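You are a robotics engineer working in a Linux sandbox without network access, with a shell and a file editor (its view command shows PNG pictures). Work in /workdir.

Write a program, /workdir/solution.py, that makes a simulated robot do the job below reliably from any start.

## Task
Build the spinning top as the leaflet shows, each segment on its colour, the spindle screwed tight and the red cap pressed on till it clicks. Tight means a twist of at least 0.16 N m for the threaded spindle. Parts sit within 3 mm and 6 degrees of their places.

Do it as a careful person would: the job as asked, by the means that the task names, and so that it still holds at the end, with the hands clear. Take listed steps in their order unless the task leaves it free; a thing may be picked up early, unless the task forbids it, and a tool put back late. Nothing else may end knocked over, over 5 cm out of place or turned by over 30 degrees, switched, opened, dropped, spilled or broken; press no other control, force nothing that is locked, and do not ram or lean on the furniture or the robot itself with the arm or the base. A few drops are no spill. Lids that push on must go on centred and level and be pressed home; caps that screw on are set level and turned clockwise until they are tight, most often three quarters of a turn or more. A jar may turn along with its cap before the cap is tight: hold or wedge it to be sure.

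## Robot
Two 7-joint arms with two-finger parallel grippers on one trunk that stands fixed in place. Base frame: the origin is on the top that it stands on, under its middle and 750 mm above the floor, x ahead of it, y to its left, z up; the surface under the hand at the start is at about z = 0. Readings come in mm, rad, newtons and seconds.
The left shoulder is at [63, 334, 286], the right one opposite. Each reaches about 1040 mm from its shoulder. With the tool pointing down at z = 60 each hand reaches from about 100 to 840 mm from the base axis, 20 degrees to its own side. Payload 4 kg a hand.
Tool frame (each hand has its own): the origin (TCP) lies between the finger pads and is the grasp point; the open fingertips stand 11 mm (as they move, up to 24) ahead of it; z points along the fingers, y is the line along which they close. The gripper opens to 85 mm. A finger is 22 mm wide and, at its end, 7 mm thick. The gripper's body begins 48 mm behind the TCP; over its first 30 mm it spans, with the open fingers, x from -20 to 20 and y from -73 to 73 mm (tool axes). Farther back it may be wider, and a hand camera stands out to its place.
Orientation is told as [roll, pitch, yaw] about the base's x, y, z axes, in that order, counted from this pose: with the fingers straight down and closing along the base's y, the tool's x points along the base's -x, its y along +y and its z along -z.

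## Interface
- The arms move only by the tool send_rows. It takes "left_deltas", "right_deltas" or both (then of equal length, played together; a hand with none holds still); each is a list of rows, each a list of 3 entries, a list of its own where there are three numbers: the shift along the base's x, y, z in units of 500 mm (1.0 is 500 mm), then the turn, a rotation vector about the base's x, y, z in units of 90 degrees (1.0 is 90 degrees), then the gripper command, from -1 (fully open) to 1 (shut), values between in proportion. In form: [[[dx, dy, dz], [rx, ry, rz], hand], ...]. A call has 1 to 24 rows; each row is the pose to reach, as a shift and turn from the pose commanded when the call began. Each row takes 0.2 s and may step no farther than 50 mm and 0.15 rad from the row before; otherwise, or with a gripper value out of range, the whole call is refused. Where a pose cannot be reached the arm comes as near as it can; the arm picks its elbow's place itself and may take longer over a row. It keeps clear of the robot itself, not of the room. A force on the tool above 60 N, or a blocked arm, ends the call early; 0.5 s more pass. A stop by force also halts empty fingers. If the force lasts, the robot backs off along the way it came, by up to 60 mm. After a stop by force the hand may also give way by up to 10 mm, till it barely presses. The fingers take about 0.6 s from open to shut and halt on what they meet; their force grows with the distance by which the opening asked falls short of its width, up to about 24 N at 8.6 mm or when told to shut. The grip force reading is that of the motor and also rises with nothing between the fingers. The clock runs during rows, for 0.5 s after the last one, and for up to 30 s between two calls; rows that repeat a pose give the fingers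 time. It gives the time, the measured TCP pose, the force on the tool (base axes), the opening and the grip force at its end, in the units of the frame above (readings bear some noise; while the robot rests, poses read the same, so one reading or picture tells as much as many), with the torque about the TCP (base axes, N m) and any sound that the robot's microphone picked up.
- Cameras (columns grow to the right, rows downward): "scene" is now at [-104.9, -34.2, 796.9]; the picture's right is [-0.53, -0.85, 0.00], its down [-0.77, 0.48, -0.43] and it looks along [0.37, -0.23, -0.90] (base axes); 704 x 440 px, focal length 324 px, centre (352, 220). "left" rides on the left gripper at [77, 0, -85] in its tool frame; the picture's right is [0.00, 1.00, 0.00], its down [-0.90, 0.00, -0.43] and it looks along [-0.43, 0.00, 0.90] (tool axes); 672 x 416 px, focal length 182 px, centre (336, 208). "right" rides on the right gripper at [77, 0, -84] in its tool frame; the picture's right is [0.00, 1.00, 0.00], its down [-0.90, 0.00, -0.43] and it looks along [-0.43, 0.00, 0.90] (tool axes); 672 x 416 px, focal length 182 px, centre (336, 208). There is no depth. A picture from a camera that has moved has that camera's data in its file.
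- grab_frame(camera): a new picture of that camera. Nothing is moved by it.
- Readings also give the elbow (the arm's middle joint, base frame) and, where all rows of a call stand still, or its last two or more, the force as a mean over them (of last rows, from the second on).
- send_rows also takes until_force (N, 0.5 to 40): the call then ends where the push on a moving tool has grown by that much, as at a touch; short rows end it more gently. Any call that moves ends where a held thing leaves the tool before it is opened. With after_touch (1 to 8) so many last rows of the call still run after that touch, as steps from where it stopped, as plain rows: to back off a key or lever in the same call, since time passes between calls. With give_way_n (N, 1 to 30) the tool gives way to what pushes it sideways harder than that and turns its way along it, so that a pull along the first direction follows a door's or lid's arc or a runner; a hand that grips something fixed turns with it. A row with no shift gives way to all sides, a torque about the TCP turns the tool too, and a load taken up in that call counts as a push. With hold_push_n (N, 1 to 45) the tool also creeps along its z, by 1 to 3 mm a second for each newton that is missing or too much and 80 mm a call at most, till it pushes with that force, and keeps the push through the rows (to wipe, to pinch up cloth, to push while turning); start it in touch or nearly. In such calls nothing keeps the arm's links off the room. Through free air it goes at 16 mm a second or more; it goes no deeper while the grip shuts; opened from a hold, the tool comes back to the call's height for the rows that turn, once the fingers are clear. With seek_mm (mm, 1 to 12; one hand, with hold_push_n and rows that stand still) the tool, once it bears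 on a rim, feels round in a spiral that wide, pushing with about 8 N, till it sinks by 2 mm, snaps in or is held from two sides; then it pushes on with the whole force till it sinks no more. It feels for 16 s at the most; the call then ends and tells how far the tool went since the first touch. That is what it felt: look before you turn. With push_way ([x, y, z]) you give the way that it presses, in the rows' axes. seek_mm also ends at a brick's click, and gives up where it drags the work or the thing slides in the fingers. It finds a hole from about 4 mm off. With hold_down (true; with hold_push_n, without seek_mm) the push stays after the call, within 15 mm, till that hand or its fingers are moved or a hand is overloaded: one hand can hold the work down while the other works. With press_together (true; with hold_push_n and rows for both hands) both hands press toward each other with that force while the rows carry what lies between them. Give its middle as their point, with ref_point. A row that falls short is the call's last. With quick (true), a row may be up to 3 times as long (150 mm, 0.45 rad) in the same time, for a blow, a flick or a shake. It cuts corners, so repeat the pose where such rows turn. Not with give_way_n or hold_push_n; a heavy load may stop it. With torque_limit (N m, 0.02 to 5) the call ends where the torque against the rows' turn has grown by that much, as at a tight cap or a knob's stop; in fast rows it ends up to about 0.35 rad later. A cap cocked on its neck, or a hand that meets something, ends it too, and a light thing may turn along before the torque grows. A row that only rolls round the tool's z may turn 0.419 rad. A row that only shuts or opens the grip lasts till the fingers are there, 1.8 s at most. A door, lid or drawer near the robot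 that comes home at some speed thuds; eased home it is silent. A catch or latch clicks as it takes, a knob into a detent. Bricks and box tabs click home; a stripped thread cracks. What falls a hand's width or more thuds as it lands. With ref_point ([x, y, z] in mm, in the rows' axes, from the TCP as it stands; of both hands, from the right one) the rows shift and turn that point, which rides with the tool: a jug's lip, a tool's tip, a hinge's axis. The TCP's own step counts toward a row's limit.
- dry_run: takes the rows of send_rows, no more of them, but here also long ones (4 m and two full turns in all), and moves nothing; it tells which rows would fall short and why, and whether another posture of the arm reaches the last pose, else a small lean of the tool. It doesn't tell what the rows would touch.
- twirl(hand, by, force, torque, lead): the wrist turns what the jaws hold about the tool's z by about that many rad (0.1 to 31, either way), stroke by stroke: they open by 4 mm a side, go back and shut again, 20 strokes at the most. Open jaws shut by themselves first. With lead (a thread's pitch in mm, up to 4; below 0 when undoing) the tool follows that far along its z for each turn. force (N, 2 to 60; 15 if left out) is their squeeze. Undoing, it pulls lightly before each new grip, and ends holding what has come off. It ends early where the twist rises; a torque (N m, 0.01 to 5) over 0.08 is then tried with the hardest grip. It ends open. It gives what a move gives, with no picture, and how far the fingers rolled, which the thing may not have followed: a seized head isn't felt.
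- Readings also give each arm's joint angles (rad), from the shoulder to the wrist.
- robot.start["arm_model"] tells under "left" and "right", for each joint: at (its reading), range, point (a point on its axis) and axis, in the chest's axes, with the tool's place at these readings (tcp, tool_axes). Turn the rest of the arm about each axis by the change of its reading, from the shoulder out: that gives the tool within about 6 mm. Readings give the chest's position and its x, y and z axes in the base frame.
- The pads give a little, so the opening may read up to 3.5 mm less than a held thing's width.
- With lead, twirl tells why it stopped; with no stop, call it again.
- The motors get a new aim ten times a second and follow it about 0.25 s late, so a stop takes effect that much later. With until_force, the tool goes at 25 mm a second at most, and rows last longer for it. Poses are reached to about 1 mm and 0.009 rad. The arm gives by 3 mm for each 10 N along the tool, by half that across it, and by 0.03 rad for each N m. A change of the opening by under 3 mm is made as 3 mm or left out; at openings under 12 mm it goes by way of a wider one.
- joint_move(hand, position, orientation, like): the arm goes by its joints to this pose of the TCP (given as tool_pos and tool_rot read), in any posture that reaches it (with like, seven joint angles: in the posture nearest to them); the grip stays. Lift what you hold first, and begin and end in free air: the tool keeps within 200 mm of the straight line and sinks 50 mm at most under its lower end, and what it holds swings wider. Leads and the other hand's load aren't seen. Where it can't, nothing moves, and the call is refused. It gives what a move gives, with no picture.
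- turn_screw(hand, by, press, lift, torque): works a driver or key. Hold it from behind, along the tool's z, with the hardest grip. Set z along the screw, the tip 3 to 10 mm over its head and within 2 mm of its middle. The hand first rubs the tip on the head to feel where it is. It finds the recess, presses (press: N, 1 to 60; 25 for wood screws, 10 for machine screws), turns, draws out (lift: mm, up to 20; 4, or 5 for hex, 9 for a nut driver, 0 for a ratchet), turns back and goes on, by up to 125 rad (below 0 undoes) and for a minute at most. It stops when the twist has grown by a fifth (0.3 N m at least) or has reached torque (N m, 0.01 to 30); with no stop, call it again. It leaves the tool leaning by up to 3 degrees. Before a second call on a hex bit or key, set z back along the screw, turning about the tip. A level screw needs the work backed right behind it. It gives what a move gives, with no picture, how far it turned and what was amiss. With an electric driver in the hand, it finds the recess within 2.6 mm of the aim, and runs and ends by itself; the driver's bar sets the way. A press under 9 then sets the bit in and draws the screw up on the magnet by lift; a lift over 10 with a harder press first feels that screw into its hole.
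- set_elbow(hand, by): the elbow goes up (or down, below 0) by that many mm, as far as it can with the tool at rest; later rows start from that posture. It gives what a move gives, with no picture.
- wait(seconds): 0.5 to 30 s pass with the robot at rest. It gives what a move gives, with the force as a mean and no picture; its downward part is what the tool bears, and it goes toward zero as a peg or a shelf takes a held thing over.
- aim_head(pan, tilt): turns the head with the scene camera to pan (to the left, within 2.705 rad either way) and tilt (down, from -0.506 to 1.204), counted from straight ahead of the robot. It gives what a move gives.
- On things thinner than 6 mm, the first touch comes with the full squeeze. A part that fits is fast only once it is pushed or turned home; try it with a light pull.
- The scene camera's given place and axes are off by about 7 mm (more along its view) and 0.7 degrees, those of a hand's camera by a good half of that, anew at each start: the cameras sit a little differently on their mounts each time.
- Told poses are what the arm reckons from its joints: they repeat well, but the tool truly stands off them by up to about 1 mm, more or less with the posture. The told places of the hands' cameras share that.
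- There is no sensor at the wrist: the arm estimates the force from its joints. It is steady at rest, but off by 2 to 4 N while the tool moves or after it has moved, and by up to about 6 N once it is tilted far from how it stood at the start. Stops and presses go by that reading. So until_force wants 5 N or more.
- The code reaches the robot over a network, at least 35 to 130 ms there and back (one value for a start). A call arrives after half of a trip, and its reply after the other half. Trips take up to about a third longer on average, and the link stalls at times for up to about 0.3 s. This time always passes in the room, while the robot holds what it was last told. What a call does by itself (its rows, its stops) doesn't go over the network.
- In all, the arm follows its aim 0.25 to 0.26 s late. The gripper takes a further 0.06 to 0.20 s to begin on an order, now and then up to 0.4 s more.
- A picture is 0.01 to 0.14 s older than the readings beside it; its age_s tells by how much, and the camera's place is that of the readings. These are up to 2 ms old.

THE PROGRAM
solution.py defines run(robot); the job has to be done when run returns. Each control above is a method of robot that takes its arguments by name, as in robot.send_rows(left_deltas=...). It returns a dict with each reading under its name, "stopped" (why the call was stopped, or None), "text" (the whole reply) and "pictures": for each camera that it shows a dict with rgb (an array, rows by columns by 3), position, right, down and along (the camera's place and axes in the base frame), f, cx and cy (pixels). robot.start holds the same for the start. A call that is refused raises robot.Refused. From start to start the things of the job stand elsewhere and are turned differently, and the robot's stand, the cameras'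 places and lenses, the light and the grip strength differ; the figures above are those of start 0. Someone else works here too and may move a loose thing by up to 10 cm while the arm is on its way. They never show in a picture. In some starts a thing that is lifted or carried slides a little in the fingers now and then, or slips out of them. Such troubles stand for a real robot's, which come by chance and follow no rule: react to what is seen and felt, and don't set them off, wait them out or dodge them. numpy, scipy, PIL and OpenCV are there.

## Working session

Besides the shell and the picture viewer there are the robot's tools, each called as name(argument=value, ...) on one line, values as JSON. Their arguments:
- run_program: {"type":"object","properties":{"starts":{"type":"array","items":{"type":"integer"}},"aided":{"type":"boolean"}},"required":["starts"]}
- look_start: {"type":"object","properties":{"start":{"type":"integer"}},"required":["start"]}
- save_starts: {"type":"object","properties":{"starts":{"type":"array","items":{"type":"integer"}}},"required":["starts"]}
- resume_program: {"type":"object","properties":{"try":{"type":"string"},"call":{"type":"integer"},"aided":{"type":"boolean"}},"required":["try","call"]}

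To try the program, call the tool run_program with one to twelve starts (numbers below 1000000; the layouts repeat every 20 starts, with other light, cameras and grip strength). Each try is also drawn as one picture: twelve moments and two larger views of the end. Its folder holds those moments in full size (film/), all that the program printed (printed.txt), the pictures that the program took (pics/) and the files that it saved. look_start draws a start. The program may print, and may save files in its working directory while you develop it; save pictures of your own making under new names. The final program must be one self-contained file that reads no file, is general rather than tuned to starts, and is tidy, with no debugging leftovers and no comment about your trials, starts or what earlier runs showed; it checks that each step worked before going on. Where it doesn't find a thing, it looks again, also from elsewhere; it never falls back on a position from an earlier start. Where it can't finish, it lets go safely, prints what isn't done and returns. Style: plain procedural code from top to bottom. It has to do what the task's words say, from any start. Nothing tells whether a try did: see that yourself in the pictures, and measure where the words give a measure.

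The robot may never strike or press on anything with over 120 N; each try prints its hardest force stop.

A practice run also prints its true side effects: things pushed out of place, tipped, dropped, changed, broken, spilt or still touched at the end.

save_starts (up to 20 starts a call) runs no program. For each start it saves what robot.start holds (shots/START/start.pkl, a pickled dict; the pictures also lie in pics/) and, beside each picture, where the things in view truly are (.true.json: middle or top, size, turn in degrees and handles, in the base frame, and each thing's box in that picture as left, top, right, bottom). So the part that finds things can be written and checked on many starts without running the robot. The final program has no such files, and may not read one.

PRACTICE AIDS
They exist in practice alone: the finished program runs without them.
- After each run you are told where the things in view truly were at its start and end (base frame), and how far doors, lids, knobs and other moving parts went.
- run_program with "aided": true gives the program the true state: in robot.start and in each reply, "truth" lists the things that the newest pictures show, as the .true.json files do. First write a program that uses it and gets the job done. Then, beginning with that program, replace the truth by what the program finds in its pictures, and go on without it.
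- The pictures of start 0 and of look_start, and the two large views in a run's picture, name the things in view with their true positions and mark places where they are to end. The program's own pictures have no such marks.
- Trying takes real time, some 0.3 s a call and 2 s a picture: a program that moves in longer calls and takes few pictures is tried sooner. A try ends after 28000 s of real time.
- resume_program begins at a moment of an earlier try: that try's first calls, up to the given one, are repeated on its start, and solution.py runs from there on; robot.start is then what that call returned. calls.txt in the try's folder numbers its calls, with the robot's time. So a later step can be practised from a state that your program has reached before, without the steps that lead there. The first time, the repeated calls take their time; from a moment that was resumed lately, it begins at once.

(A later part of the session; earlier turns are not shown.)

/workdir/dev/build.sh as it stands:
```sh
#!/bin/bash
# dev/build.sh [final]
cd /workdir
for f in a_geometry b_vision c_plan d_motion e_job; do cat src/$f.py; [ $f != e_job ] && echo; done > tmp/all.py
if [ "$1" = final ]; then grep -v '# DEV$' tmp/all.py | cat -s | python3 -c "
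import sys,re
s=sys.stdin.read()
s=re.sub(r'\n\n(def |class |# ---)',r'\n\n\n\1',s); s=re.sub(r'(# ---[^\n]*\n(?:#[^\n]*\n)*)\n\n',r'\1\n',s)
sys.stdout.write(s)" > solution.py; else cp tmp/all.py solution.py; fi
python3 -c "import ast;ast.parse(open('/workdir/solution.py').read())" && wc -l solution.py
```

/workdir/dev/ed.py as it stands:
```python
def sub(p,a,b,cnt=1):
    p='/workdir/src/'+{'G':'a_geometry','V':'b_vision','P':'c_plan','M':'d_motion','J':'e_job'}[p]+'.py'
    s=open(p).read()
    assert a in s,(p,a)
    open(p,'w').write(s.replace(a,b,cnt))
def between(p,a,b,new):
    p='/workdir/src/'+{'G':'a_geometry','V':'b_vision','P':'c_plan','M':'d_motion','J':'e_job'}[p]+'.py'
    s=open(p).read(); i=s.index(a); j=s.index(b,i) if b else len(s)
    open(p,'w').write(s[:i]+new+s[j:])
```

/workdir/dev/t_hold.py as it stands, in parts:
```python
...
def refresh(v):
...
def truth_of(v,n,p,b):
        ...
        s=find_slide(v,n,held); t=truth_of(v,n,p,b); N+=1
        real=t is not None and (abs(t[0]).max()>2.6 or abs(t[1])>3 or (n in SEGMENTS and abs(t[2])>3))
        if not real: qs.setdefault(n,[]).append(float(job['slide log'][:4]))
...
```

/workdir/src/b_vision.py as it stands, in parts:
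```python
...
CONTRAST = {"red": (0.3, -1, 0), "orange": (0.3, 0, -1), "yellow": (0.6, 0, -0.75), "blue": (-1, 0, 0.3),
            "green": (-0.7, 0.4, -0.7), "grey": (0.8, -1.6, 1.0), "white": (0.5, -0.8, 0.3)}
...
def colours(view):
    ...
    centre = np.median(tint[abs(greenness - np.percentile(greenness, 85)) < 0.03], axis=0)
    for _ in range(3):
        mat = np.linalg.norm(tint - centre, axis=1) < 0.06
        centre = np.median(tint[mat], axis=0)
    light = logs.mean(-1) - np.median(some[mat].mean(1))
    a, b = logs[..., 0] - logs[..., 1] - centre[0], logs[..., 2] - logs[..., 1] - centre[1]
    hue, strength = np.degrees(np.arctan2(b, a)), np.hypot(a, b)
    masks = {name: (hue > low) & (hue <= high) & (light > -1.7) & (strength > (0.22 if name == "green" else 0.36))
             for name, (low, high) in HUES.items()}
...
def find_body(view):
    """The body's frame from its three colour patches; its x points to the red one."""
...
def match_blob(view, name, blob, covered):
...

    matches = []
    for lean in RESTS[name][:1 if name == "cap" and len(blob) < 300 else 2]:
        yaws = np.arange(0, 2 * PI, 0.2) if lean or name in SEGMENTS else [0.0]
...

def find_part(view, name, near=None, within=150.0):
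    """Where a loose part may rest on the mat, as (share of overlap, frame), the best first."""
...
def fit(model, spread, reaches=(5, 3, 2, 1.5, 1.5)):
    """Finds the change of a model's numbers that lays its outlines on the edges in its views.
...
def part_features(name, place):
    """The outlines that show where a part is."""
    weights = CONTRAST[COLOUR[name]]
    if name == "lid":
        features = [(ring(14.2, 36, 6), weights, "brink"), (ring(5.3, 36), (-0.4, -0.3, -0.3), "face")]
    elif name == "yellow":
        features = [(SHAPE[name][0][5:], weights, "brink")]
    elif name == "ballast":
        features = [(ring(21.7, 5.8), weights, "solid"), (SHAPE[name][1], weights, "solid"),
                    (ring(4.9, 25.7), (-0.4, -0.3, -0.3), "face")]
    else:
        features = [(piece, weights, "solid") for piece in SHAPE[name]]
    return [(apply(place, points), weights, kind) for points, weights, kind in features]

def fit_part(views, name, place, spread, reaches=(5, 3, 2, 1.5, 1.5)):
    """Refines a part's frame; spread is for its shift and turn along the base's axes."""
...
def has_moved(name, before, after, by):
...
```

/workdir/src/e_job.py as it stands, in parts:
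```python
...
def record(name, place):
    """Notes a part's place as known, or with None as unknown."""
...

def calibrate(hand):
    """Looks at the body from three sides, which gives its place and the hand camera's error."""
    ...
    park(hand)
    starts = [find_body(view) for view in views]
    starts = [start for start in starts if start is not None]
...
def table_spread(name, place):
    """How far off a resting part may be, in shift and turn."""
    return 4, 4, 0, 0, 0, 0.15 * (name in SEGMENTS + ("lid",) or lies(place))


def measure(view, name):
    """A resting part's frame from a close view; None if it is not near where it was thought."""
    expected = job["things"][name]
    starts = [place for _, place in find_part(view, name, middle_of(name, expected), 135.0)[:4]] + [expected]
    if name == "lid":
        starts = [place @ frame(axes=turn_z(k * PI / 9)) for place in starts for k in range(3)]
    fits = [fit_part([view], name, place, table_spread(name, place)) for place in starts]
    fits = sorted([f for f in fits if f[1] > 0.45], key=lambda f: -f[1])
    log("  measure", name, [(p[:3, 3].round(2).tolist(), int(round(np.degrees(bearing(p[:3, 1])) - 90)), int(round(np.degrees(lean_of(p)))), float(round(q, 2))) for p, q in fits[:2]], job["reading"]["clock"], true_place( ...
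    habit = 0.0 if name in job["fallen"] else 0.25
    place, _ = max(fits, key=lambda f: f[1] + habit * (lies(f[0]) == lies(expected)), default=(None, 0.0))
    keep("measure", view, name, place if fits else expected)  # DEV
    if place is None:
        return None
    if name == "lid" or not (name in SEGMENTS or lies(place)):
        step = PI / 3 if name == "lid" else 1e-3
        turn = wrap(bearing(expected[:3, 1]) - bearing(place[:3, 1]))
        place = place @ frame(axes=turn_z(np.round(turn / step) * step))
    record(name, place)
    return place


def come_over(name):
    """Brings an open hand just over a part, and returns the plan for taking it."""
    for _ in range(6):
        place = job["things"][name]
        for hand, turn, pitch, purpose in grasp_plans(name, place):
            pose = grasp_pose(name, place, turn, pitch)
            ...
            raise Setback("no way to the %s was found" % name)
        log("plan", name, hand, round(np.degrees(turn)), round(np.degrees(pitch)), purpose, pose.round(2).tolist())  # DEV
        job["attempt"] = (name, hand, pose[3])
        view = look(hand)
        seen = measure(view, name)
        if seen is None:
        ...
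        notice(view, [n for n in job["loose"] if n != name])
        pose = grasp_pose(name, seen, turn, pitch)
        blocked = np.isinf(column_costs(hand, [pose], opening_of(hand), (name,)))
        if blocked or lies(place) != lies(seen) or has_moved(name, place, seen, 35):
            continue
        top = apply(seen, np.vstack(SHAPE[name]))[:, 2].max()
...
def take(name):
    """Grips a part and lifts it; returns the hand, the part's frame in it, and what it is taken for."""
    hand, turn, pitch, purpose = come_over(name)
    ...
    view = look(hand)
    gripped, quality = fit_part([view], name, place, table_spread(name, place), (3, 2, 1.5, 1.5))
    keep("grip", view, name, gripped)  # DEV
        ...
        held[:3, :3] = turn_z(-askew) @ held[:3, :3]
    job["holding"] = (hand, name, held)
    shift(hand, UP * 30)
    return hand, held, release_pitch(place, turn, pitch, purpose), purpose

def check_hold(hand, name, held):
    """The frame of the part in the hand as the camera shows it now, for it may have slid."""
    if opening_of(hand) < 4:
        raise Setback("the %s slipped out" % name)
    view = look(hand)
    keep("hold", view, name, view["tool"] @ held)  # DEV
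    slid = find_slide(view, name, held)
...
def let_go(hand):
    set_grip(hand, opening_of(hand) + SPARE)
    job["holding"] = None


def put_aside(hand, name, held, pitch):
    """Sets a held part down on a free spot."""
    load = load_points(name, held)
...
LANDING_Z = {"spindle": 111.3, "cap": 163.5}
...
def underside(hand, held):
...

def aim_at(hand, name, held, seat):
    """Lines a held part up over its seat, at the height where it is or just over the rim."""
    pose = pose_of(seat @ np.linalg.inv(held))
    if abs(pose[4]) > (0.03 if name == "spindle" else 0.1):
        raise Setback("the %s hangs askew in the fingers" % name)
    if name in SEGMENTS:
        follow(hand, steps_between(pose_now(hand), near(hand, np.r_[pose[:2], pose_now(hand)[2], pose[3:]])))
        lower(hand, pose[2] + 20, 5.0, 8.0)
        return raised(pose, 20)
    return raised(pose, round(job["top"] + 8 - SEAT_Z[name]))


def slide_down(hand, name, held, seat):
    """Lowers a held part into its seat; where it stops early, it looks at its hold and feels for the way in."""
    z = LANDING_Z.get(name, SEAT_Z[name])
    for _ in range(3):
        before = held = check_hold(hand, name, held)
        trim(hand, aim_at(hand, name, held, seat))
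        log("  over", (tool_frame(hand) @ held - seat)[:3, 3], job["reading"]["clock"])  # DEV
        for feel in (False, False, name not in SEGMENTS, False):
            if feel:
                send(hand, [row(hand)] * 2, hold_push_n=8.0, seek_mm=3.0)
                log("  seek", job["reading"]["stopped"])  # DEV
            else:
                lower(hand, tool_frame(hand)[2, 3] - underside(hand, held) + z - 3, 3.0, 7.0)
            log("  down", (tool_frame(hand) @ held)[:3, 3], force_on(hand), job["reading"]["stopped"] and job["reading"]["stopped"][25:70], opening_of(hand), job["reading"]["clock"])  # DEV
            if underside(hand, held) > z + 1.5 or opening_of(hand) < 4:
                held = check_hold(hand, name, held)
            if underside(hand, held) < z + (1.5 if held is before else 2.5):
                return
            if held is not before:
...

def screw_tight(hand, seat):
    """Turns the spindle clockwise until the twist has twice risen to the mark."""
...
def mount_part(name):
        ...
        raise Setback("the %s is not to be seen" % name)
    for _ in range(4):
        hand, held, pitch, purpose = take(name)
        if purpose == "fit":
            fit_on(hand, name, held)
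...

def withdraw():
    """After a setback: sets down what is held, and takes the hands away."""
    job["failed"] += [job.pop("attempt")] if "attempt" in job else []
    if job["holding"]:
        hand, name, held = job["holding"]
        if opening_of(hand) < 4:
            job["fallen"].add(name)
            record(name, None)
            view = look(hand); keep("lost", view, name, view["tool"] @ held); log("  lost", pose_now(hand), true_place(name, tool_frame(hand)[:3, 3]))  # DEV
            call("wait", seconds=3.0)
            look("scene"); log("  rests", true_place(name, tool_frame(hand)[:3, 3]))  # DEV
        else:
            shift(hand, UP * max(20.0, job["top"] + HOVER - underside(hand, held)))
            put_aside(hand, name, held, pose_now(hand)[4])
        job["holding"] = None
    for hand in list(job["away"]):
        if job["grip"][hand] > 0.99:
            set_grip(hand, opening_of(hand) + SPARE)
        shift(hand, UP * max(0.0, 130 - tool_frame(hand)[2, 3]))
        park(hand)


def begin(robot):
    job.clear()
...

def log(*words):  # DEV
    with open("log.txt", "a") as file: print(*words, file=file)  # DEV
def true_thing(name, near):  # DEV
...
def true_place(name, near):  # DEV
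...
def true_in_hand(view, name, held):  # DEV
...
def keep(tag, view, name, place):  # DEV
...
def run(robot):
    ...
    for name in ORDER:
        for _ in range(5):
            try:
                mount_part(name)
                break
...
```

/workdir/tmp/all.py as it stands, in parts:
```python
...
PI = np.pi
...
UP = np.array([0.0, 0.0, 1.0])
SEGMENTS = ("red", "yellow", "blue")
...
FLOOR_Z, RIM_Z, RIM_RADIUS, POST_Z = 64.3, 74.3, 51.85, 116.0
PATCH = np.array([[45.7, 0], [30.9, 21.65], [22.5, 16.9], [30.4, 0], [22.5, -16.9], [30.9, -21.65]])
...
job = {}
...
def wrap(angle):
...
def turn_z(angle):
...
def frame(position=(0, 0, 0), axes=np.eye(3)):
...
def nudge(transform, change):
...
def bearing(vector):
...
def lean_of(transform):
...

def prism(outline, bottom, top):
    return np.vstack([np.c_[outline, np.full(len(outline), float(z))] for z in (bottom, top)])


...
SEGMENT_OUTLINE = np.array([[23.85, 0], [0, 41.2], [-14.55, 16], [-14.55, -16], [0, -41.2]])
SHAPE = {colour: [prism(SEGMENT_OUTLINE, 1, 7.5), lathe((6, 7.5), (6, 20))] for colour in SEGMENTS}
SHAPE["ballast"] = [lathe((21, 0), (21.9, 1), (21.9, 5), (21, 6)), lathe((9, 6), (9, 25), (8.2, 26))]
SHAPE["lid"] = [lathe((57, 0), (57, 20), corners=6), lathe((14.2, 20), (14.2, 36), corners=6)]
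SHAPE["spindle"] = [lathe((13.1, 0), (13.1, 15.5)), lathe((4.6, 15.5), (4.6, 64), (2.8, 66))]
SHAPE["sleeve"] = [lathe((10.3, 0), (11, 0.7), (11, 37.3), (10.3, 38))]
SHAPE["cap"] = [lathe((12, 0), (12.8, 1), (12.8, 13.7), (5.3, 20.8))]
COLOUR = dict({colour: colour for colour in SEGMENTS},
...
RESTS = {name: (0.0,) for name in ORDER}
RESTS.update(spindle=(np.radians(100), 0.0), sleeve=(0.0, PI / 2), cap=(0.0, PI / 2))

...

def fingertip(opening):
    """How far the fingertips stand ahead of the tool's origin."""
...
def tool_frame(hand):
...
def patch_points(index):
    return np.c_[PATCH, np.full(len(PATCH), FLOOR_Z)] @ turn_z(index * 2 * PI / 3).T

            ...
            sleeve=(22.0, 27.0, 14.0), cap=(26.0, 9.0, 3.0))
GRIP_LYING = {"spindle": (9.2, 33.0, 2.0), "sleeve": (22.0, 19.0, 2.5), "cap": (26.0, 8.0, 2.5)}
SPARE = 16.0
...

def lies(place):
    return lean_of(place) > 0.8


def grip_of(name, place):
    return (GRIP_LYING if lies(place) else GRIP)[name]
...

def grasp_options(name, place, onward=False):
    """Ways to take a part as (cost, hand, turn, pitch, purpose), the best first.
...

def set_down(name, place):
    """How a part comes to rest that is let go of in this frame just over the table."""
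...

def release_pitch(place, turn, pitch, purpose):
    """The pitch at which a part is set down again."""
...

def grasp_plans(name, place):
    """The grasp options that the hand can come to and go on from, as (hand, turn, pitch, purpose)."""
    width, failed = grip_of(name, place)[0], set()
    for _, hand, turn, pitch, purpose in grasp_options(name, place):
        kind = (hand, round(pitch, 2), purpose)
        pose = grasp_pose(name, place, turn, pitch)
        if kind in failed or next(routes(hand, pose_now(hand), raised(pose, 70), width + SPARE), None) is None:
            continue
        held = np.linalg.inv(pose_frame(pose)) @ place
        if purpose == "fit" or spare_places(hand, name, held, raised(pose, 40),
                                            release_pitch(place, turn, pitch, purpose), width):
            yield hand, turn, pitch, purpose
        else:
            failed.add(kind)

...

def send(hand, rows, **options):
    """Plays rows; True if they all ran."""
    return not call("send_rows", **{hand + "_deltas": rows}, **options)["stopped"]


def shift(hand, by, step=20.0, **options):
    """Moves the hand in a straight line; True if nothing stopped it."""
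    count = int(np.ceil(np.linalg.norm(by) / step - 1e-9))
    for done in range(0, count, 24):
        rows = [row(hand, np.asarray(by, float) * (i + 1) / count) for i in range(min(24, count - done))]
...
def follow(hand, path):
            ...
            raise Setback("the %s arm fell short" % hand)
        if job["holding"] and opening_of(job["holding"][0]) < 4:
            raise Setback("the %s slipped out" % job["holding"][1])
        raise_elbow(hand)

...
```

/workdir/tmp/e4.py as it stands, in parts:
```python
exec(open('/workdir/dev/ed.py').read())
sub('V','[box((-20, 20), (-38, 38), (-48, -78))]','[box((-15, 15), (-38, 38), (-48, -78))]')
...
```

```bash
cd /workdir; cat > tmp/e5.py <<'E'
exec(open('/workdir/dev/ed.py').read())
sub('G','''SHAPE = {colour: [prism(SEGMENT_OUTLINE, 1, 7.5), lathe((6, 7.5), (6, 20))] for colour in SEGMENTS}''',
'''SEGMENT_PLATE = np.vstack([level(SEGMENT_OUTLINE, 7.5), level(SEGMENT_OUTLINE, 2.1), level(0.85 * SEGMENT_OUTLINE, 0)])
SHAPE = {colour: [SEGMENT_PLATE, lathe((6, 7.5), (6, 20))] for colour in SEGMENTS}''')
sub('G','''def prism(outline, bottom, top):
    return np.vstack([np.c_[outline, np.full(len(outline), float(z))] for z in (bottom, top)])
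''','''def level(outline, z):
    return np.c_[outline, np.full(len(outline), float(z))]
''')
sub('G','np.c_[PATCH, np.full(len(PATCH), FLOOR_Z)] @','level(PATCH, FLOOR_Z) @')
sub('G','[lathe((13.1, 0), (13.1, 15.5))','[lathe((12, 0), (13.1, 1.1), (13.1, 15.5))')
sub('V','SHAPE[name][0][5:]','level(SEGMENT_OUTLINE, 7.5)')
E
python3 tmp/e5.py; grep -n "prism" src/*.py; cat > dev/t_bias2.py <<'E'
exec(open('/workdir/dev/t_hold.py').read().split("if __name__")[0])
res={}
def load(f):
    v,n,p,b=pickle.load(open(f,'rb')); refresh(v); return v,n,p,b
def ts(name,place): return 4, 4, 0, 0, 0, 0.15 * (name in SEGMENTS + ("lid",))
for r in sys.argv[1].split(','):
    fs=sorted(glob.glob(f'runs/{r}/k*.pkl'))
    for i,f in enumerate(fs):
        if not(f.endswith('_hold.pkl') and fs[i-1].endswith('_grip.pkl')): continue
        v,n,p,b=load(f)
        body=b['body'][v['camera']]
        if np.linalg.norm((p-body)[:2,3])>40 or not b.get('truth'): continue
        tb=[t for t in b['truth'] if 'body' in t['name']]
        t=truth_of(v,n,p,b)
        if not tb or t is None or abs(t[0][2])>2 or abs(t[1])>3 or (n in SEGMENTS and abs(t[2])>3): continue
        off=((np.array(tb[0]['centre'])-body[:3,3])*(1,1,0))@v['tool'][:3,:3]
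        if abs(off).max()>5: continue
        true=(np.linalg.inv(v['tool'])@p)[:3,3]+t[0]-off
        g=load(fs[i-1]); c=load(fs[i-2]); m=load(fs[i-3])
        table=fit_part([m[0],c[0]],n,m[2],ts(n,0),(2,1.5,1.5))[0]
        grip,q=fit_part([g[0]],n,table,ts(n,0),(3,2,1.5,1.5))
        inv=np.linalg.inv(g[0]['tool'])
        yaw=np.radians(t[2])+bearing(p[:3,0])-bearing(v['tool'][:3,0])
        ey=[np.degrees(wrap(yaw-bearing(x[:3,0])+bearing(g[0]['tool'][:3,0])))*(n in SEGMENTS) for x in (table,grip)]
        res.setdefault('rb' if n in('red','blue') else n,[]).append(np.r_[(true-(inv@table)[:3,3])[:2],ey[0],(true-(inv@grip)[:3,3])[:2],ey[1],true[1]])
for k,a in sorted(res.items()):
    a=np.array(a); print(k,len(a),'table xy yaw, grip xy yaw, true y: mean',a.mean(0),'sd',a.std(0))
E
python3 dev/t_bias2.py '016_start*,017_start*'
```

```text
ballast 14 table xy yaw, grip xy yaw, true y: mean [-0.01 -0.    0.    0.07 -0.04  0.    0.35] sd [0.47 0.68 0.   0.56 0.36 0.   0.65]
cap 3 table xy yaw, grip xy yaw, true y: mean [ 0.68  0.17  0.    1.02  0.04  0.   -0.04] sd [0.62 0.34 0.   0.69 0.13 0.   0.32]
lid 12 table xy yaw, grip xy yaw, true y: mean [-0.39  0.12  0.   -0.02 -0.14  0.    0.1 ] sd [0.46 0.97 0.   0.45 0.78 0.   0.85]
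rb 25 table xy yaw, grip xy yaw, true y: mean [ 0.21 -0.09  0.1   0.5  -0.05  0.06  0.09] sd [0.41 0.88 0.29 0.45 0.43 0.27 0.59]
sleeve 3 table xy yaw, grip xy yaw, true y: mean [-0.19  0.08  0.   -0.03 -0.22  0.    0.41] sd [0.26 0.57 0.   0.5  0.26 0.   0.47]
spindle 21 table xy yaw, grip xy yaw, true y: mean [ 0.27 -0.02  0.    0.2  -0.17  0.    0.06] sd [0.53 0.8  0.   0.5  0.46 0.   0.61]
yellow 11 table xy yaw, grip xy yaw, true y: mean [ 0.3  -0.01 -0.04  0.06 -0.52 -0.03  0.07] sd [0.59 0.79 0.26 0.77 1.18 0.36 0.7 ]
```

```bash
cd /workdir; cat > tmp/e6.py <<'E'
exec(open('/workdir/dev/ed.py').read())
between('V','def find_slide(',None,'''def fit_held(view, name, held, way, start, spread, reaches=(4, 3, 2, 1.5)):
    """Refines a held part's frame in the tool by four numbers: shifts along x, y and a way, and a turn about z."""
    def moved(change):
        x, y, along, turn = start + change
        return nudge(held, np.r_[(x, y, 0) + along * way, 0, 0, turn])

    change, quality = fit(lambda c: [(view, part_features(name, view["tool"] @ moved(c)))], spread, reaches)
    return moved(change), quality


def find_slide(view, name, held):
    """A held part's frame in the tool: the one given, unless the view shows that it has slid or turned."""
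    down, spins = -view["tool"][2, :3] * (1, 0, 1), name in SEGMENTS
    starts = [(0, 0, drop, 0) for drop in (0, 5, 10, 15, -5)]
    starts += [(0, 0, 0, turn) for turn in (-0.24, -0.12, 0.12, 0.24) if spins]
    _, as_before = fit_held(view, name, held, down, np.zeros(4), (0.3, 0.3, 0, 0.003 * spins), (2, 1.5))
    fits = [fit_held(view, name, held, down, start, (0, 0.2, 4, 0.08 * spins)) for start in starts]
    slid, quality = max(fits, key=lambda f: f[1])
    job["slide log"] = "%.2f %.2f %s %s" % (as_before, quality, (slid - held)[:3, 3].round(1), np.degrees(Rotation.from_matrix(slid[:3, :3] @ held[:3, :3].T).as_rotvec()).round())  # DEV
    return slid if quality > as_before + 0.1 and has_moved(name, held, slid, 2.5) else held
''')
E
python3 tmp/e6.py; sed -i 's/real=t is not None and (abs(t\[0\]).max()>2.6 or abs(t\[1\])>3 or/if t is not None and abs(t[1])>3: continue\n        real=t is not None and (abs(t[0][2])>2.6 or/' dev/t_hold.py; python3 dev/t_hold.py '016_start*,017_start*' | sed 's/array//; s/  */ /g'
```

```text
016_start0/k09_red SLID 0.65 0.84 [ 0.5 -0.1 2.7] [ 0. 0. -1.] (([ 3.9, -1.2, -0.6]), 1, 0.1)
016_start0/k18_yellow SLID 0.34 0.70 [-0. 0. 2.4] [ 0. -0. 3.] (([-1.6, -1.9, -0.3]), 0, 0.1)
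016_start2/k08_ballast SLID 0.07 0.69 [ 0. 0. 10.6] [ 0. -0. -0.] (([-0.6, 1.5, 11.6]), 0, -148.7)
016_start2/k09_ballast SLID 0.12 0.59 [-0. 0. 9.8] [-0. -0. 0.] (([-1.1, 1.7, 11.6]), 0, -148.8)
016_start2/k10_ballast SLID 0.14 0.57 [-0. 0. 9.9] [-0. 0. -0.] (([-1. , 1.6, 11.6]), 0, -148.7)
016_start2/k11_ballast SLID 0.05 0.59 [-0.2 0. 10.2] [ 0. 0. -0.] (([-1.1, 1.7, 11.8]), 0, -149.2)
016_start2/k12_ballast SLID 0.09 0.59 [-0.2 0.1 10. ] [-0. 0. 0.] (([-1.4, 1.6, 11.4]), -1, -149.2)
016_start2/k13_ballast SLID 0.13 0.94 [-0.2 0.1 10.8] [ 0. -0. 0.] (([-1.4, 1. , 10.7]), 0, -149.6)
016_start3/k18_yellow SLID 0.31 0.62 [0. 0. 2.] [0. 0. 3.] (([-0.6, -1.9, -0.1]), 0, 0.0)
016_start5/k28_blue SLID 0.21 0.44 [-0. -0. 7.6] [ 0. -0. -1.] (([ 1.1, 0.3, -0.8]), 1, 7.3)
016_start5/k29_blue SLID 0.19 0.48 [ 0. 0. -6.9] [ 0. 0. -5.] (([ 0.8, 0.3, -0.8]), 1, 7.3)
016_start5/k30_blue SLID 0.11 0.37 [ 0. 0. -1.6] [-0. -0. -7.] (([ 0.9, 0.4, -1. ]), 2, 7.3)
016_start5/k31_blue SLID 0.09 0.37 [ 0.1 0. -2.2] [-0. 0. -7.] (([ 0.6, 0.4, -1.3]), 2, 7.3)
016_start5/k32_blue SLID 0.09 0.98 [ 0. 0.1 -0.1] [-0. 0. -6.] (([ 0.5, 0.9, -1.1]), 1, 7.1)
016_start6/k39_spindle SLID 0.63 0.87 [ 0. -0.2 4.3] [ 0. -0. 0.] (([1.7, 0.3, 2.6]), 0, 168.1)
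016_start6/k40_spindle miss 0.64 0.72 [ 0. -0.1 4.5] [ 0. -0. 0.] (([1.7, 0.4, 3.6]), 0, 168.2)
016_start6/k41_spindle miss 0.65 0.73 [ 0. -0.1 2.8] [ 0. -0. 0.] (([1.7, 0.4, 3.5]), 0, 168.2)
016_start6/k42_spindle miss 0.69 0.74 [ 0. -0. 2.8] [ 0. -0. 0.] (([1.4, 0.4, 3.2]), 0, 167.3)
017_start2/k08_ballast SLID 0.17 0.54 [-0. 0. 4.3] [-0. -0. -0.] (([-1.3, 1.5, 5.3]), 0, -148.9)
017_start2/k18_red SLID 0.20 0.82 [-0. -0.1 0.4] [0. 0. 7.] (([ 1.2, 0.3, -0.8]), 2, -7.9)
017_start2/k31_yellow SLID 0.27 0.46 [ 0. -0. 0.8] [-0. 0. -4.] (([ 0.6, 1.2, -1. ]), 0, 7.4)
017_start8/k32_red SLID 0.23 0.64 [-0. -0. -0.1] [ 0. -0. 6.] (([-0.2, 0.4, -0.4]), 0, -6.1)
017_start8/k37_yellow SLID 0.27 0.73 [-0. 0. -0.5] [ 0. -0. 6.] (([1. , 0.3, 0.2]), 0, -6.1)
195 {'ballast': [0.22, 0.32, 0.52], 'red': [0.65, 0.7, 0.8], 'yellow': [0.31, 0.44, 0.74], 'blue': [0.2, 0.82, 0.89], 'lid': [0.46, 0.51, 0.68], 'spindle': [0.37, 0.58, 0.83], 'sleeve': [0.41, 0.6, 0.91], 'cap': [0.58, 0.65, 0.88]}
```

```bash
cd /workdir; cat > tmp/e7.py <<'E'
exec(open('/workdir/dev/ed.py').read())
sub('V','quality > as_before + 0.1 and','quality > as_before + 0.05 and')
between('J','''    gripped, quality = fit_part([view], name, place''','''    job["holding"] = (hand, name, held)
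    shift(hand, UP * 30)''','''    held = np.linalg.inv(view["tool"]) @ place
    held[1, 3] = 0.0
    seen, quality = fit_held(view, name, held, UP, np.zeros(4), (0.3, 2, 0, 0), (3, 2, 1.5, 1.5))
    held[1, 3] = seen[1, 3] * (quality > 0.4) * (0.5 if name in ("lid", "yellow") else 1.0)
    keep("grip", view, name, view["tool"] @ held)  # DEV
    log("  held", held[:3, 3].round(2), round(quality, 2), true_in_hand(view, name, held))  # DEV
''')
between('J','def aim_at(','def screw_tight(','''def aim_at(hand, name, held, seat):
    """Lines a held part up just over the post, or a segment just over the rim."""
    pose = pose_of(seat @ np.linalg.inv(held))
    follow(hand, steps_between(pose_now(hand), near(hand, np.r_[pose[:2], pose_now(hand)[2], pose[3:]])))
    pose = raised(pose, 20 if name in SEGMENTS else round(job["top"] + 8 - SEAT_Z[name]))
    if lower(hand, pose[2], 5.0, 8.0) or lower(hand, pose[2], 5.0, 8.0):
        trim(hand, pose)


def slide_down(hand, name, gripped, seat):
    """Lowers a held part into its seat. Where it stops early, it feels for the post or aims a little differently."""
    z, held = LANDING_Z.get(name, SEAT_Z[name]), gripped
    for outward in (0.0, -1.0, 1.0):
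        held = check_hold(hand, name, held)
        aim_at(hand, name, held, seat @ frame((outward * (name in SEGMENTS), 0, 0)))
        log("  over", (tool_frame(hand) @ held - seat)[:3, 3], job["reading"]["clock"])  # DEV
        for feel in (False, False) + (True, False) * (name not in SEGMENTS):
            if feel:
                send(hand, [row(hand)] * 2, hold_push_n=8.0, seek_mm=3.0)
                log("  seek", job["reading"]["stopped"])  # DEV
            else:
                lower(hand, tool_frame(hand)[2, 3] - underside(hand, held) + z - 3, 3.0, 7.0)
            log("  down", (tool_frame(hand) @ held)[:3, 3], force_on(hand), job["reading"]["stopped"] and job["reading"]["stopped"][25:70], opening_of(hand), job["reading"]["clock"])  # DEV
            if underside(hand, held) < z + (1.5 if held is gripped else 2.5):
                return
        shift(hand, UP * round(job["top"] + HOVER - underside(hand, held)))
    raise Setback("the %s does not go down into its seat" % name)


''')
sub('J','''    if opening_of(hand) < 4:
        raise Setback("the %s slipped out" % name)
    view = look(hand)
    keep("hold"''','''    view = look(hand)
    keep("hold"''')
sub('M','''def send(hand, rows, **options):
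    """Plays rows; True if they all ran."""
    return not call("send_rows", **{hand + "_deltas": rows}, **options)["stopped"]
''','''def send(hand, rows, **options):
    """Plays rows; True if they all ran. It is a setback if a held part leaves the fingers meanwhile."""
    rows = mishap(hand, rows, options)  # DEV
    stopped = call("send_rows", **{hand + "_deltas": rows}, **options)["stopped"]
    if job["holding"] and (opening_of(job["holding"][0]) < 4 or "left the tool" in str(stopped)):
        job["dropped"], job["holding"] = job["holding"][1], None
        raise Setback("the %s slipped out of the fingers" % job["dropped"])
    return not stopped
''')
sub('M','''        if job["holding"] and opening_of(job["holding"][0]) < 4:
            raise Setback("the %s slipped out" % job["holding"][1])
''','')
sub('J','''    set_grip(hand, opening_of(hand) + SPARE)
    job["holding"] = None
''','''    job["holding"] = None
    set_grip(hand, opening_of(hand) + SPARE)
''')
between('J','def withdraw(','def begin(','''def withdraw():
    """After a setback: sets down what is held, and takes the hands away."""
    job["failed"] += [job.pop("attempt")] if "attempt" in job else []
    if job["holding"]:
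        hand, name, held = job["holding"]
        shift(hand, UP * max(20.0, job["top"] + HOVER - underside(hand, held)))
        put_aside(hand, name, held, pose_now(hand)[4])
    if "dropped" in job:
        name = job.pop("dropped")
        job["fallen"].add(name)
        record(name, None)
        log("  lost", name, [pose_now(h) for h in job["away"]], job["reading"]["clock"])  # DEV
    for hand in list(job["away"]):
        if job["grip"][hand] > 0.99:
            set_grip(hand, opening_of(hand) + SPARE)
        shift(hand, UP * max(0.0, 130 - tool_frame(hand)[2, 3]))
        park(hand)
    look("scene"); log("  rests", [(t["name"][-8:], t["centre"], t["yaw"], t["tilt"]) for t in job["truth"] or () if any(("segment" if n in SEGMENTS else n) in t["name"] for n in job["loose"][:1])])  # DEV


''')
sub('J','def log(*words):  # DEV','''def mishap(hand, rows, options):  # DEV
    return rows  # DEV


def log(*words):  # DEV''')
sub('J','''                try:
                    withdraw()
                except Setback as setback:
                    log("SETBACK in withdraw", setback, job["reading"]["clock"])  # DEV
''','''                for _ in range(3):
                    try:
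                        withdraw()
                        break
                    except Setback as setback:
                        log("SETBACK in withdraw", setback, job["reading"]["clock"])  # DEV
''')
E
python3 tmp/e7.py; dev/build.sh; ls runs/016_start4 runs/016_start0 | grep cap_ | tr '\n' ' '; python3 dev/kept.py 016_start4,016_start0 'cap_measure' 32 230
```

```text
1599 solution.py
k46_cap_measure.pkl k47_cap_measure.pkl k48_cap_measure.pkl k49_cap_measure.pkl k50_cap_measure.pkl k51_cap_grip.pkl k52_cap_hold.pkl k53_cap_measure.pkl k54_cap_measure.pkl k55_cap_grip.pkl k56_cap_hold.pkl k46_cap_measure.pkl k47_cap_measure.pkl k48_cap_grip.pkl k49_cap_hold.pkl k50_cap_measure.pkl k51_cap_measure.pkl k52_cap_grip.pkl k53_cap_hold.pkl k54_cap_measure.pkl k55_cap_measure.pkl k56_cap_grip.pkl k57_cap_hold.pkl k58_cap_measure.pkl k59_cap_measure.pkl k60_cap_grip.pkl k61_cap_hold.pkl k62_cap_measure.pkl k63_cap_measure.pkl k64_cap_grip.pkl k65_cap_hold.pkl k66_cap_measure.pkl k67_cap_measure.pkl k68_cap_measure.pkl 20
```

View /workdir/tmp/a.png

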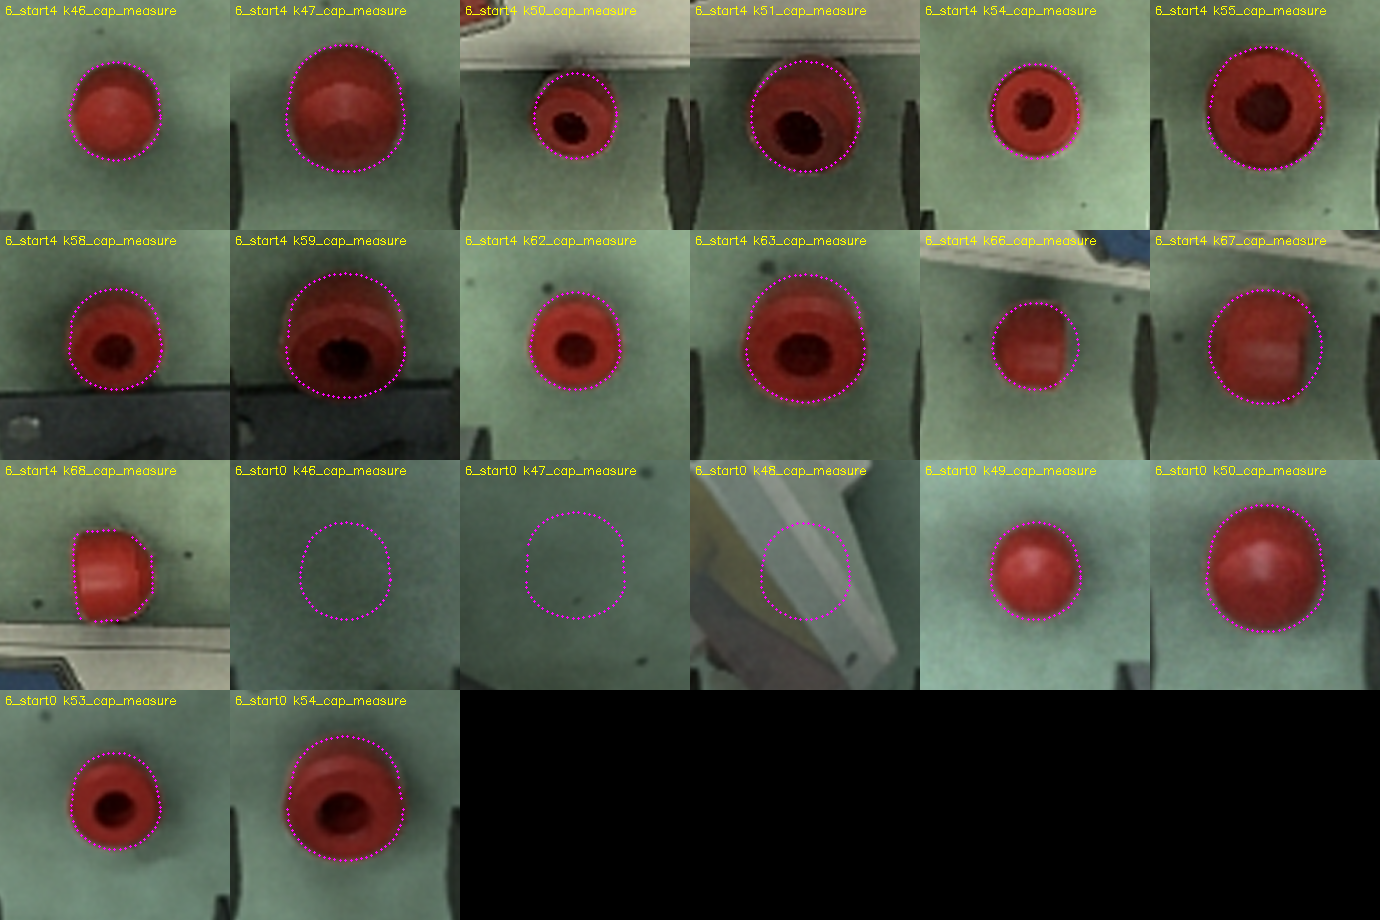

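```bash
cd /workdir; cat > tmp/e8.py <<'E'
exec(open('/workdir/dev/ed.py').read())
sub('G','(12.8, 13.7), (5.3, 20.8))]','(12.8, 13.7), (10.2, 17.5), (5.3, 20.8))]')
sub('G','''RESTS.update(spindle=(np.radians(100), 0.0), sleeve=(0.0, PI / 2), cap=(0.0, PI / 2))''',
'''RESTS.update(ballast=np.radians((0, 123)), spindle=np.radians((100, 0)), sleeve=np.radians((0, 90)),
             cap=np.radians((0, 90, 146, 180)))''')
sub('G','''def fingertip(''','''def every_rest(name, place):
    """All the ways in which a round part may rest with its middle where it is in this frame."""
    rests = [resting(name, 0, 0, yaw, lean) for lean in RESTS[name]
             for yaw in np.arange(12 if 0 < lean < 3 else 1) * PI / 6]
    return [frame((middle_of(name, place) - middle_of(name, rest)) * (1, 1, 0)) @ rest for rest in rests]


def lies(place):
    return lean_of(place) > 0.8


def shows_hole(name, place):
    """Whether a part lies with the hole in its underside turned up."""
    return name in ("ballast", "cap") and lean_of(place) > 2


def has_heading(name, place):
    """Whether a part looks different when it is turned about the vertical."""
    return name in SEGMENTS + ("lid",) or abs(place[2, 2]) < 0.98


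def fingertip(''')
sub('P','''def lies(place):
    return lean_of(place) > 0.8


''','')
sub('V','''RESTS[name][:1 if name == "cap" and len(blob) < 300 else 2]''','''RESTS[name][:1 if name in ("ballast", "cap") else 2]''')
sub('V','''    weights = CONTRAST[COLOUR[name]]
    if name == "lid":
        features = [(ring(14.2, 36, 6), weights, "brink"), (ring(5.3, 36), (-0.4, -0.3, -0.3), "face")]
''','''    weights, dark = CONTRAST[COLOUR[name]], (-0.4, -0.3, -0.3)
    if name == "lid":
        features = [(ring(14.2, 36, 6), weights, "brink"), (ring(5.3, 36), dark, "face")]
''')
sub('V','''    elif name == "ballast":
        features = [(ring(21.7, 5.8), weights, "solid"), (SHAPE[name][1], weights, "solid"),
                    (ring(4.9, 25.7), (-0.4, -0.3, -0.3), "face")]
    else:
        features = [(piece, weights, "solid") for piece in SHAPE[name]]
''','''    elif name == "ballast" and not lies(place):
        features = [(ring(21.7, 5.8), weights, "solid"), (SHAPE[name][1], weights, "solid"), (ring(4.9, 25.7), dark, "face")]
    else:
        features = [(piece, weights, "solid") for piece in SHAPE[name]]
        features += [(ring(5.2, 0.3), dark, "face")] * int(shows_hole(name, place))
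''')
sub('P','''GRIP_LYING = {"spindle": (9.2, 33.0, 2.0), "sleeve": (22.0, 19.0, 2.5), "cap": (26.0, 8.0, 2.5)}''',
'''GRIP_LYING = {"ballast": (43.8, 3.0, 7.0), "spindle": (9.2, 33.0, 2.0), "sleeve": (22.0, 19.0, 2.5), "cap": (26.0, 8.0, 2.5)}''')
between('P','def grasp_options(','def set_down(','''def ways_to_take(name, place):
    """Ways to take a part as (turn, pitch, pitch at which it is set down again or None to fit it at once).

    A lying part is stood up, one on its head is first laid on its side, and any may be just moved.
    """
    if not lies(place):
        turns = HEADINGS[::4] if name == "lid" else HEADINGS
        exact = [side + d for side in (0, PI) for d in (0, -0.3, 0.3)] if name in SEGMENTS else turns
        return [(turn, 0.0, None) for turn in exact] + \\
            [(turn, p, p) for turn in turns for p in np.radians((-30, -20, -10, 0, 10, 20, 30, 38))]
    lean = lean_of(place)
    swing = lean - PI / 2 if lean > 2.3 else min(lean, 1.75)
    turns = HEADINGS if not has_heading(name, place) else (0, PI) if name == "sleeve" else (0,)
    ways = [(turn, end + swing, end) for turn in turns for end in np.radians((-30, -35, -40, -45, -50))]
    ways += [(turn + PI, end - swing, end) for turn in turns for end in np.radians((50, 55, 60, 65, 70))]
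    return ways + [(turn + side, p, p) for turn in turns for side in (0, PI) for p in np.radians(np.arange(-30, 61, 15))]


def grasp_options(name, place, onward=False):
    """Ways to take a part as (cost, hand, turn, pitch, release), the best first; onward leaves out mere moves."""
    ways = [(turn, pitch, release) for turn, pitch, release in ways_to_take(name, place) if not onward or release != pitch]
    poses = np.array([grasp_pose(name, place, turn, pitch) for turn, pitch, _ in ways])
    options = []
    for hand in job["hands"]:
        costs = column_costs(hand, poses, grip_of(name, place)[0] + SPARE, (name,))
        costs += np.linalg.norm(poses[:, :2] - shoulder(hand)[:2], axis=1) / 800
        seat_cost = None
        for cost, pose, (turn, pitch, release) in zip(costs, poses, ways):
            if not np.isfinite(cost):
                continue
            if release is None:
                if seat_cost is None or name in SEGMENTS:
                    seats = easy_seats(hand, name, np.linalg.inv(pose_frame(pose)) @ place)
                    seat_cost = seats[0][0] if seats else np.inf
                cost += seat_cost + (abs(np.sin(turn)) * 2 if name in SEGMENTS else 0)
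            elif release == pitch:
                cost += 5 + 3 * pitch ** 2
            if np.isfinite(cost):
                cost += sum(n == name and h == hand and abs(wrap(t - pose[3])) < 0.6 for n, h, t in job["failed"]) * 2
                options.append((cost, hand, turn, pitch, release))
    return sorted(options, key=lambda option: option[0])


''')
between('P','def release_pitch(',None,'''def grasp_plans(name, place):
    """The grasp options that the hand can come to and go on from, as (hand, turn, pitch, release)."""
    width, failed = grip_of(name, place)[0], set()
    for _, hand, turn, pitch, release in grasp_options(name, place):
        pose = grasp_pose(name, place, turn, pitch)
        if (hand, pitch, release) in failed or \\
                next(routes(hand, pose_now(hand), raised(pose, 70), width + SPARE), None) is None:
            continue
        held = np.linalg.inv(pose_frame(pose)) @ place
        if release is None or spare_places(hand, name, held, raised(pose, 40), release, width):
            yield hand, turn, pitch, release
        else:
            failed.add((hand, pitch, release))
''')
sub('J','0.15 * (name in SEGMENTS + ("lid",) or lies(place))','0.15 * has_heading(name, place)')
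between('J','def measure(','def come_over(','''def measure(view, name):
    """A resting part's frame from a close view; None if it is not near where it was thought."""
    expected = job["things"][name]
    starts = [place for _, place in find_part(view, name, middle_of(name, expected), 135.0)[:4]]
    if name in ("ballast", "cap"):
        starts = [rest for place in starts[:2] for rest in every_rest(name, place)]
    starts.append(expected)
    if name == "lid":
        starts = [place @ frame(axes=turn_z(k * PI / 9)) for place in starts for k in range(3)]
    fits = [fit_part([view], name, place, table_spread(name, place)) for place in starts]
    habit = 0.05 if name in job["fallen"] else 0.25
    fits = [(quality + 0.12 * shows_hole(name, place) + habit * (abs(lean_of(place) - lean_of(expected)) < 0.2), place)
            for place, quality in fits if quality > 0.45]
    log("  measure", name, [(p[:3, 3].round(2).tolist(), int(round(np.degrees(bearing(p[:3, 1])) - 90)), int(round(np.degrees(lean_of(p)))), float(round(q, 2))) for q, p in sorted(fits, key=lambda f: -f[0])[:2]], job["reading"]["clock"], true_place(name, middle_of(name, expected)))  # DEV
    _, place = max(fits, key=lambda f: f[0], default=(0.0, None))
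    keep("measure", view, name, place if fits else expected)  # DEV
    if place is None:
        return None
    if name == "lid" or not has_heading(name, place):
        step = PI / 3 if name == "lid" else 1e-3
        turn = wrap(bearing(expected[:3, 1]) - bearing(place[:3, 1]))
        place = frame(place[:3, 3], turn_z(np.round(turn / step) * step) @ place[:3, :3])
    record(name, place)
    return place


''')
s=open('/workdir/src/e_job.py').read()
s=s.replace('hand, turn, pitch, purpose','hand, turn, pitch, release').replace('np.degrees(pitch)), purpose,','np.degrees(pitch)), "fit" if release is None else round(np.degrees(release)),')
open('/workdir/src/e_job.py','w').write(s)
sub('J','''        pose = grasp_pose(name, seen, turn, pitch)
        blocked = np.isinf(column_costs(hand, [pose], opening_of(hand), (name,)))
        if blocked or lies(place) != lies(seen) or has_moved(name, place, seen, 35):
''','''        pose = grasp_pose(name, seen, turn, pitch)
        turned = abs(lean_of(place) - lean_of(seen)) > 0.2 or abs(wrap(pose[3] - pose_now(hand)[3])) > 0.7
        if turned or has_moved(name, place, seen, 35) or np.isinf(column_costs(hand, [pose], opening_of(hand), (name,))):
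''')
sub('J','''return hand, held, release_pitch(place, turn, pitch, purpose), purpose''','return hand, held, release')
sub('J','''returns the hand, the part's frame in it, and what it is taken for."""''','''returns the hand, the part's frame in it, and the pitch for setting it down."""''')
sub('J','''    for _ in range(4):
        hand, held, pitch, purpose = take(name)
        if purpose == "fit":''','''    for _ in range(5):
        hand, held, release = take(name)
        if release is None:''')
sub('J','''        put_aside(hand, name, held, pitch)
    raise''','''        put_aside(hand, name, held, release)
    raise''')
between('J','def calibrate(','''    starts = [find_body(view)''','''def views_of_top(hand):
    """Views of the top from three sides."""
    poses = np.array([np.r_[job["body"][hand][:2, 3], job["top"] + 44, heading, 0.0] for heading in HEADINGS])
    angles, easy, views = postures(hand, poses)[0], np.flatnonzero(pose_costs(hand, poses, 85) < 4), []
    set_grip(hand, 85.0)
    for wrist in (-1.9, 0.0, 1.9) if len(easy) else ():
        if travel(hand, poses[easy[np.argmin(abs(angles[easy, 6] - wrist))]]):
            views.append(look(hand))
    park(hand)
    return views


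def calibrate(hand):
    """Looks at the body from three sides, which gives its place and the hand camera's error."""
    views = views_of_top(hand)
''')
sub('J','''def mishap(hand, rows, options):  # DEV
    return rows  # DEV
''','''DROP_RATE = 0.0  # DEV
def mishap(hand, rows, options):  # DEV
    if not (DROP_RATE and job["holding"]) or "hold_push_n" in options or job["holding"][1] in job.setdefault("hooked", set()): return rows  # DEV
    dice = job.setdefault("dice", np.random.default_rng(int(abs(job["robot"].start["pictures"]["scene"]["position"][0]) * 100) + DROP_SEED))  # DEV
    steps = np.linalg.norm(np.diff([[0, 0, 0]] + [r[0] for r in rows], axis=0), axis=1) * 500  # DEV
    hits = np.flatnonzero(dice.random(len(rows)) < DROP_RATE * steps / 100)  # DEV
    if not len(hits): return rows  # DEV
    job["hooked"].add(job["holding"][1]); wide = 1 - 2 * (opening_of(hand) + 8) / 85  # DEV
    rows = [[r[0], r[1], r[2] if i < hits[0] else wide] for i, r in enumerate((rows + rows[-1:] * 2)[:min(hits[0] + 3, 24)])]  # DEV
    call("send_rows", **{hand + "_deltas": rows}); log("  HOOK", job["holding"][1], (pose_now(hand)[:3] - job["body"][hand][:3, 3]).round())  # DEV
    return [row(hand)]  # DEV
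DROP_SEED = 0  # DEV
''')
sub('J','''for n in job["loose"][:1])])  # DEV
''','''for n in job["loose"][:1])])  # DEV
    t = true_thing(job["loose"][0], job["body"]["scene"][:3, 3] + (0, 0, 400)) if job["loose"] else None  # DEV
    if DROP_RATE and job["loose"][0] in job["fallen"] and (t is None or t["centre"][2] > 36):  # DEV
        hand = "left" if job["body"]["scene"][1, 3] < 0 else "right"  # DEV
        for view in views_of_top(hand): keep("ontop", view, job["loose"][0], job["body"][hand])  # DEV
''')
E
python3 tmp/e8.py; dev/build.sh; cat > dev/t_rest.py <<'E'
exec(open('/workdir/dev/t_hold.py').read().split("if __name__")[0])
exec(open('/workdir/src/e_job.py').read())
def keep(*a): pass
L=[]
def log(*a): L.append(a)
def record(*a): pass
ims=[]
for r in sys.argv[1].split(','):
  for f in sorted(glob.glob(f'runs/{r}/k*_{sys.argv[2]}_measure.pkl')):
    v,n,p,b=pickle.load(open(f,'rb')); refresh(v); job.clear(); job.update(b); job.update(things={n:p},fallen={n},reading={'clock':0})
    t=true_thing(n,middle_of(n,p))
    pl=measure(v,n)
    if t is None: continue
    got=None if pl is None else round(np.degrees(lean_of(pl)))
    if len(sys.argv)>3 or got is None or abs(got-t['tilt'])>15: print(f[5:-12],t['tilt'],got,[x[2:] for x in L[-1][2]],None if pl is None else (middle_of(n,pl)-t['centre']).round(1))
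E
python3 dev/t_rest.py 016_start4,016_start0,016_start5 cap all; python3 dev/t_rest.py '016_start[1236],017*' cap;  python3 dev/t_rest.py '016*,017*' ballast
```

```text
1636 solution.py
016_start4/k46_cap 0 0 [(0, 0.89), (0, 0.87)] [ 0.3  0.7 -0.6]
016_start4/k47_cap 0 0 [(0, 0.83), (0, 0.83)] [ 0.7  0.5 -0.6]
016_start4/k50_cap 146 146 [(146, 0.87), (0, 0.72)] [-0.5  1.2 -0.4]
016_start4/k51_cap 146 146 [(146, 0.7), (146, 0.68)] [-0.6  0.4 -0.4]
016_start4/k54_cap 146 146 [(146, 1.04), (0, 0.96)] [-0.6  1.6 -0.4]
016_start4/k55_cap 146 146 [(146, 1.06), (146, 1.05)] [-0.7  2.1 -0.4]
016_start4/k58_cap 180 0 [(0, 0.81), (0, 0.79)] [ 0.1  4.  -0.6]
016_start4/k59_cap 180 0 [(0, 0.88), (0, 0.88)] [ 0.5  4.5 -0.6]
016_start4/k62_cap 180 0 [(0, 1.03), (0, 1.01)] [ 3.3  2.5 -0.6]
016_start4/k63_cap 180 0 [(0, 0.88), (0, 0.85)] [ 3.5  3.4 -0.6]
016_start4/k66_cap 90 0 [(0, 0.8), (90, 0.77)] [ 0.9 -1.2 -2.6]
016_start4/k67_cap 90 90 [(90, 0.77), (90, 0.77)] [ 0.6  0.2 -0.2]
016_start4/k68_cap 90 90 [(90, 0.8), (90, 0.76)] [-0.3 -0.  -0.2]
016_start0/k46_cap 0 None [] None
016_start0/k47_cap 0 None [] None
016_start0/k48_cap 0 None [] None
016_start0/k49_cap 0 0 [(0, 0.87), (0, 0.85)] [ 1.6 -1.7 -0.6]
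016_start0/k50_cap 0 0 [(0, 0.85), (0, 0.84)] [ 1.9 -1.5 -0.6]
016_start0/k53_cap 180 0 [(0, 0.98), (0, 0.98)] [ 2.6 -0.8 -0.6]
016_start0/k54_cap 180 0 [(0, 0.88), (0, 0.87)] [ 3.  -1.1 -0.6]
016_start5/k60_cap 0 0 [(0, 0.86), (0, 0.86)] [ 0.3 -0.5 -0.6]
016_start5/k61_cap 0 0 [(0, 0.86), (0, 0.85)] [ 0.9 -0.7 -0.6]
016_start5/k64_cap 0 0 [(0, 0.94), (0, 0.94)] [ 1.4  0.5 -0.6]
016_start5/k65_cap 0 0 [(0, 0.79), (0, 0.79)] [ 1.8  0.5 -0.6]
016_start5/k68_cap 150 None [] None
016_start1/k53_cap 115 None [] None
016_start2/k63_cap 63 None [] None
016_start3/k52_cap 6 None [] None
016_start3/k53_cap 6 None [] None
016_start6/k72_cap 123 None [] None
```

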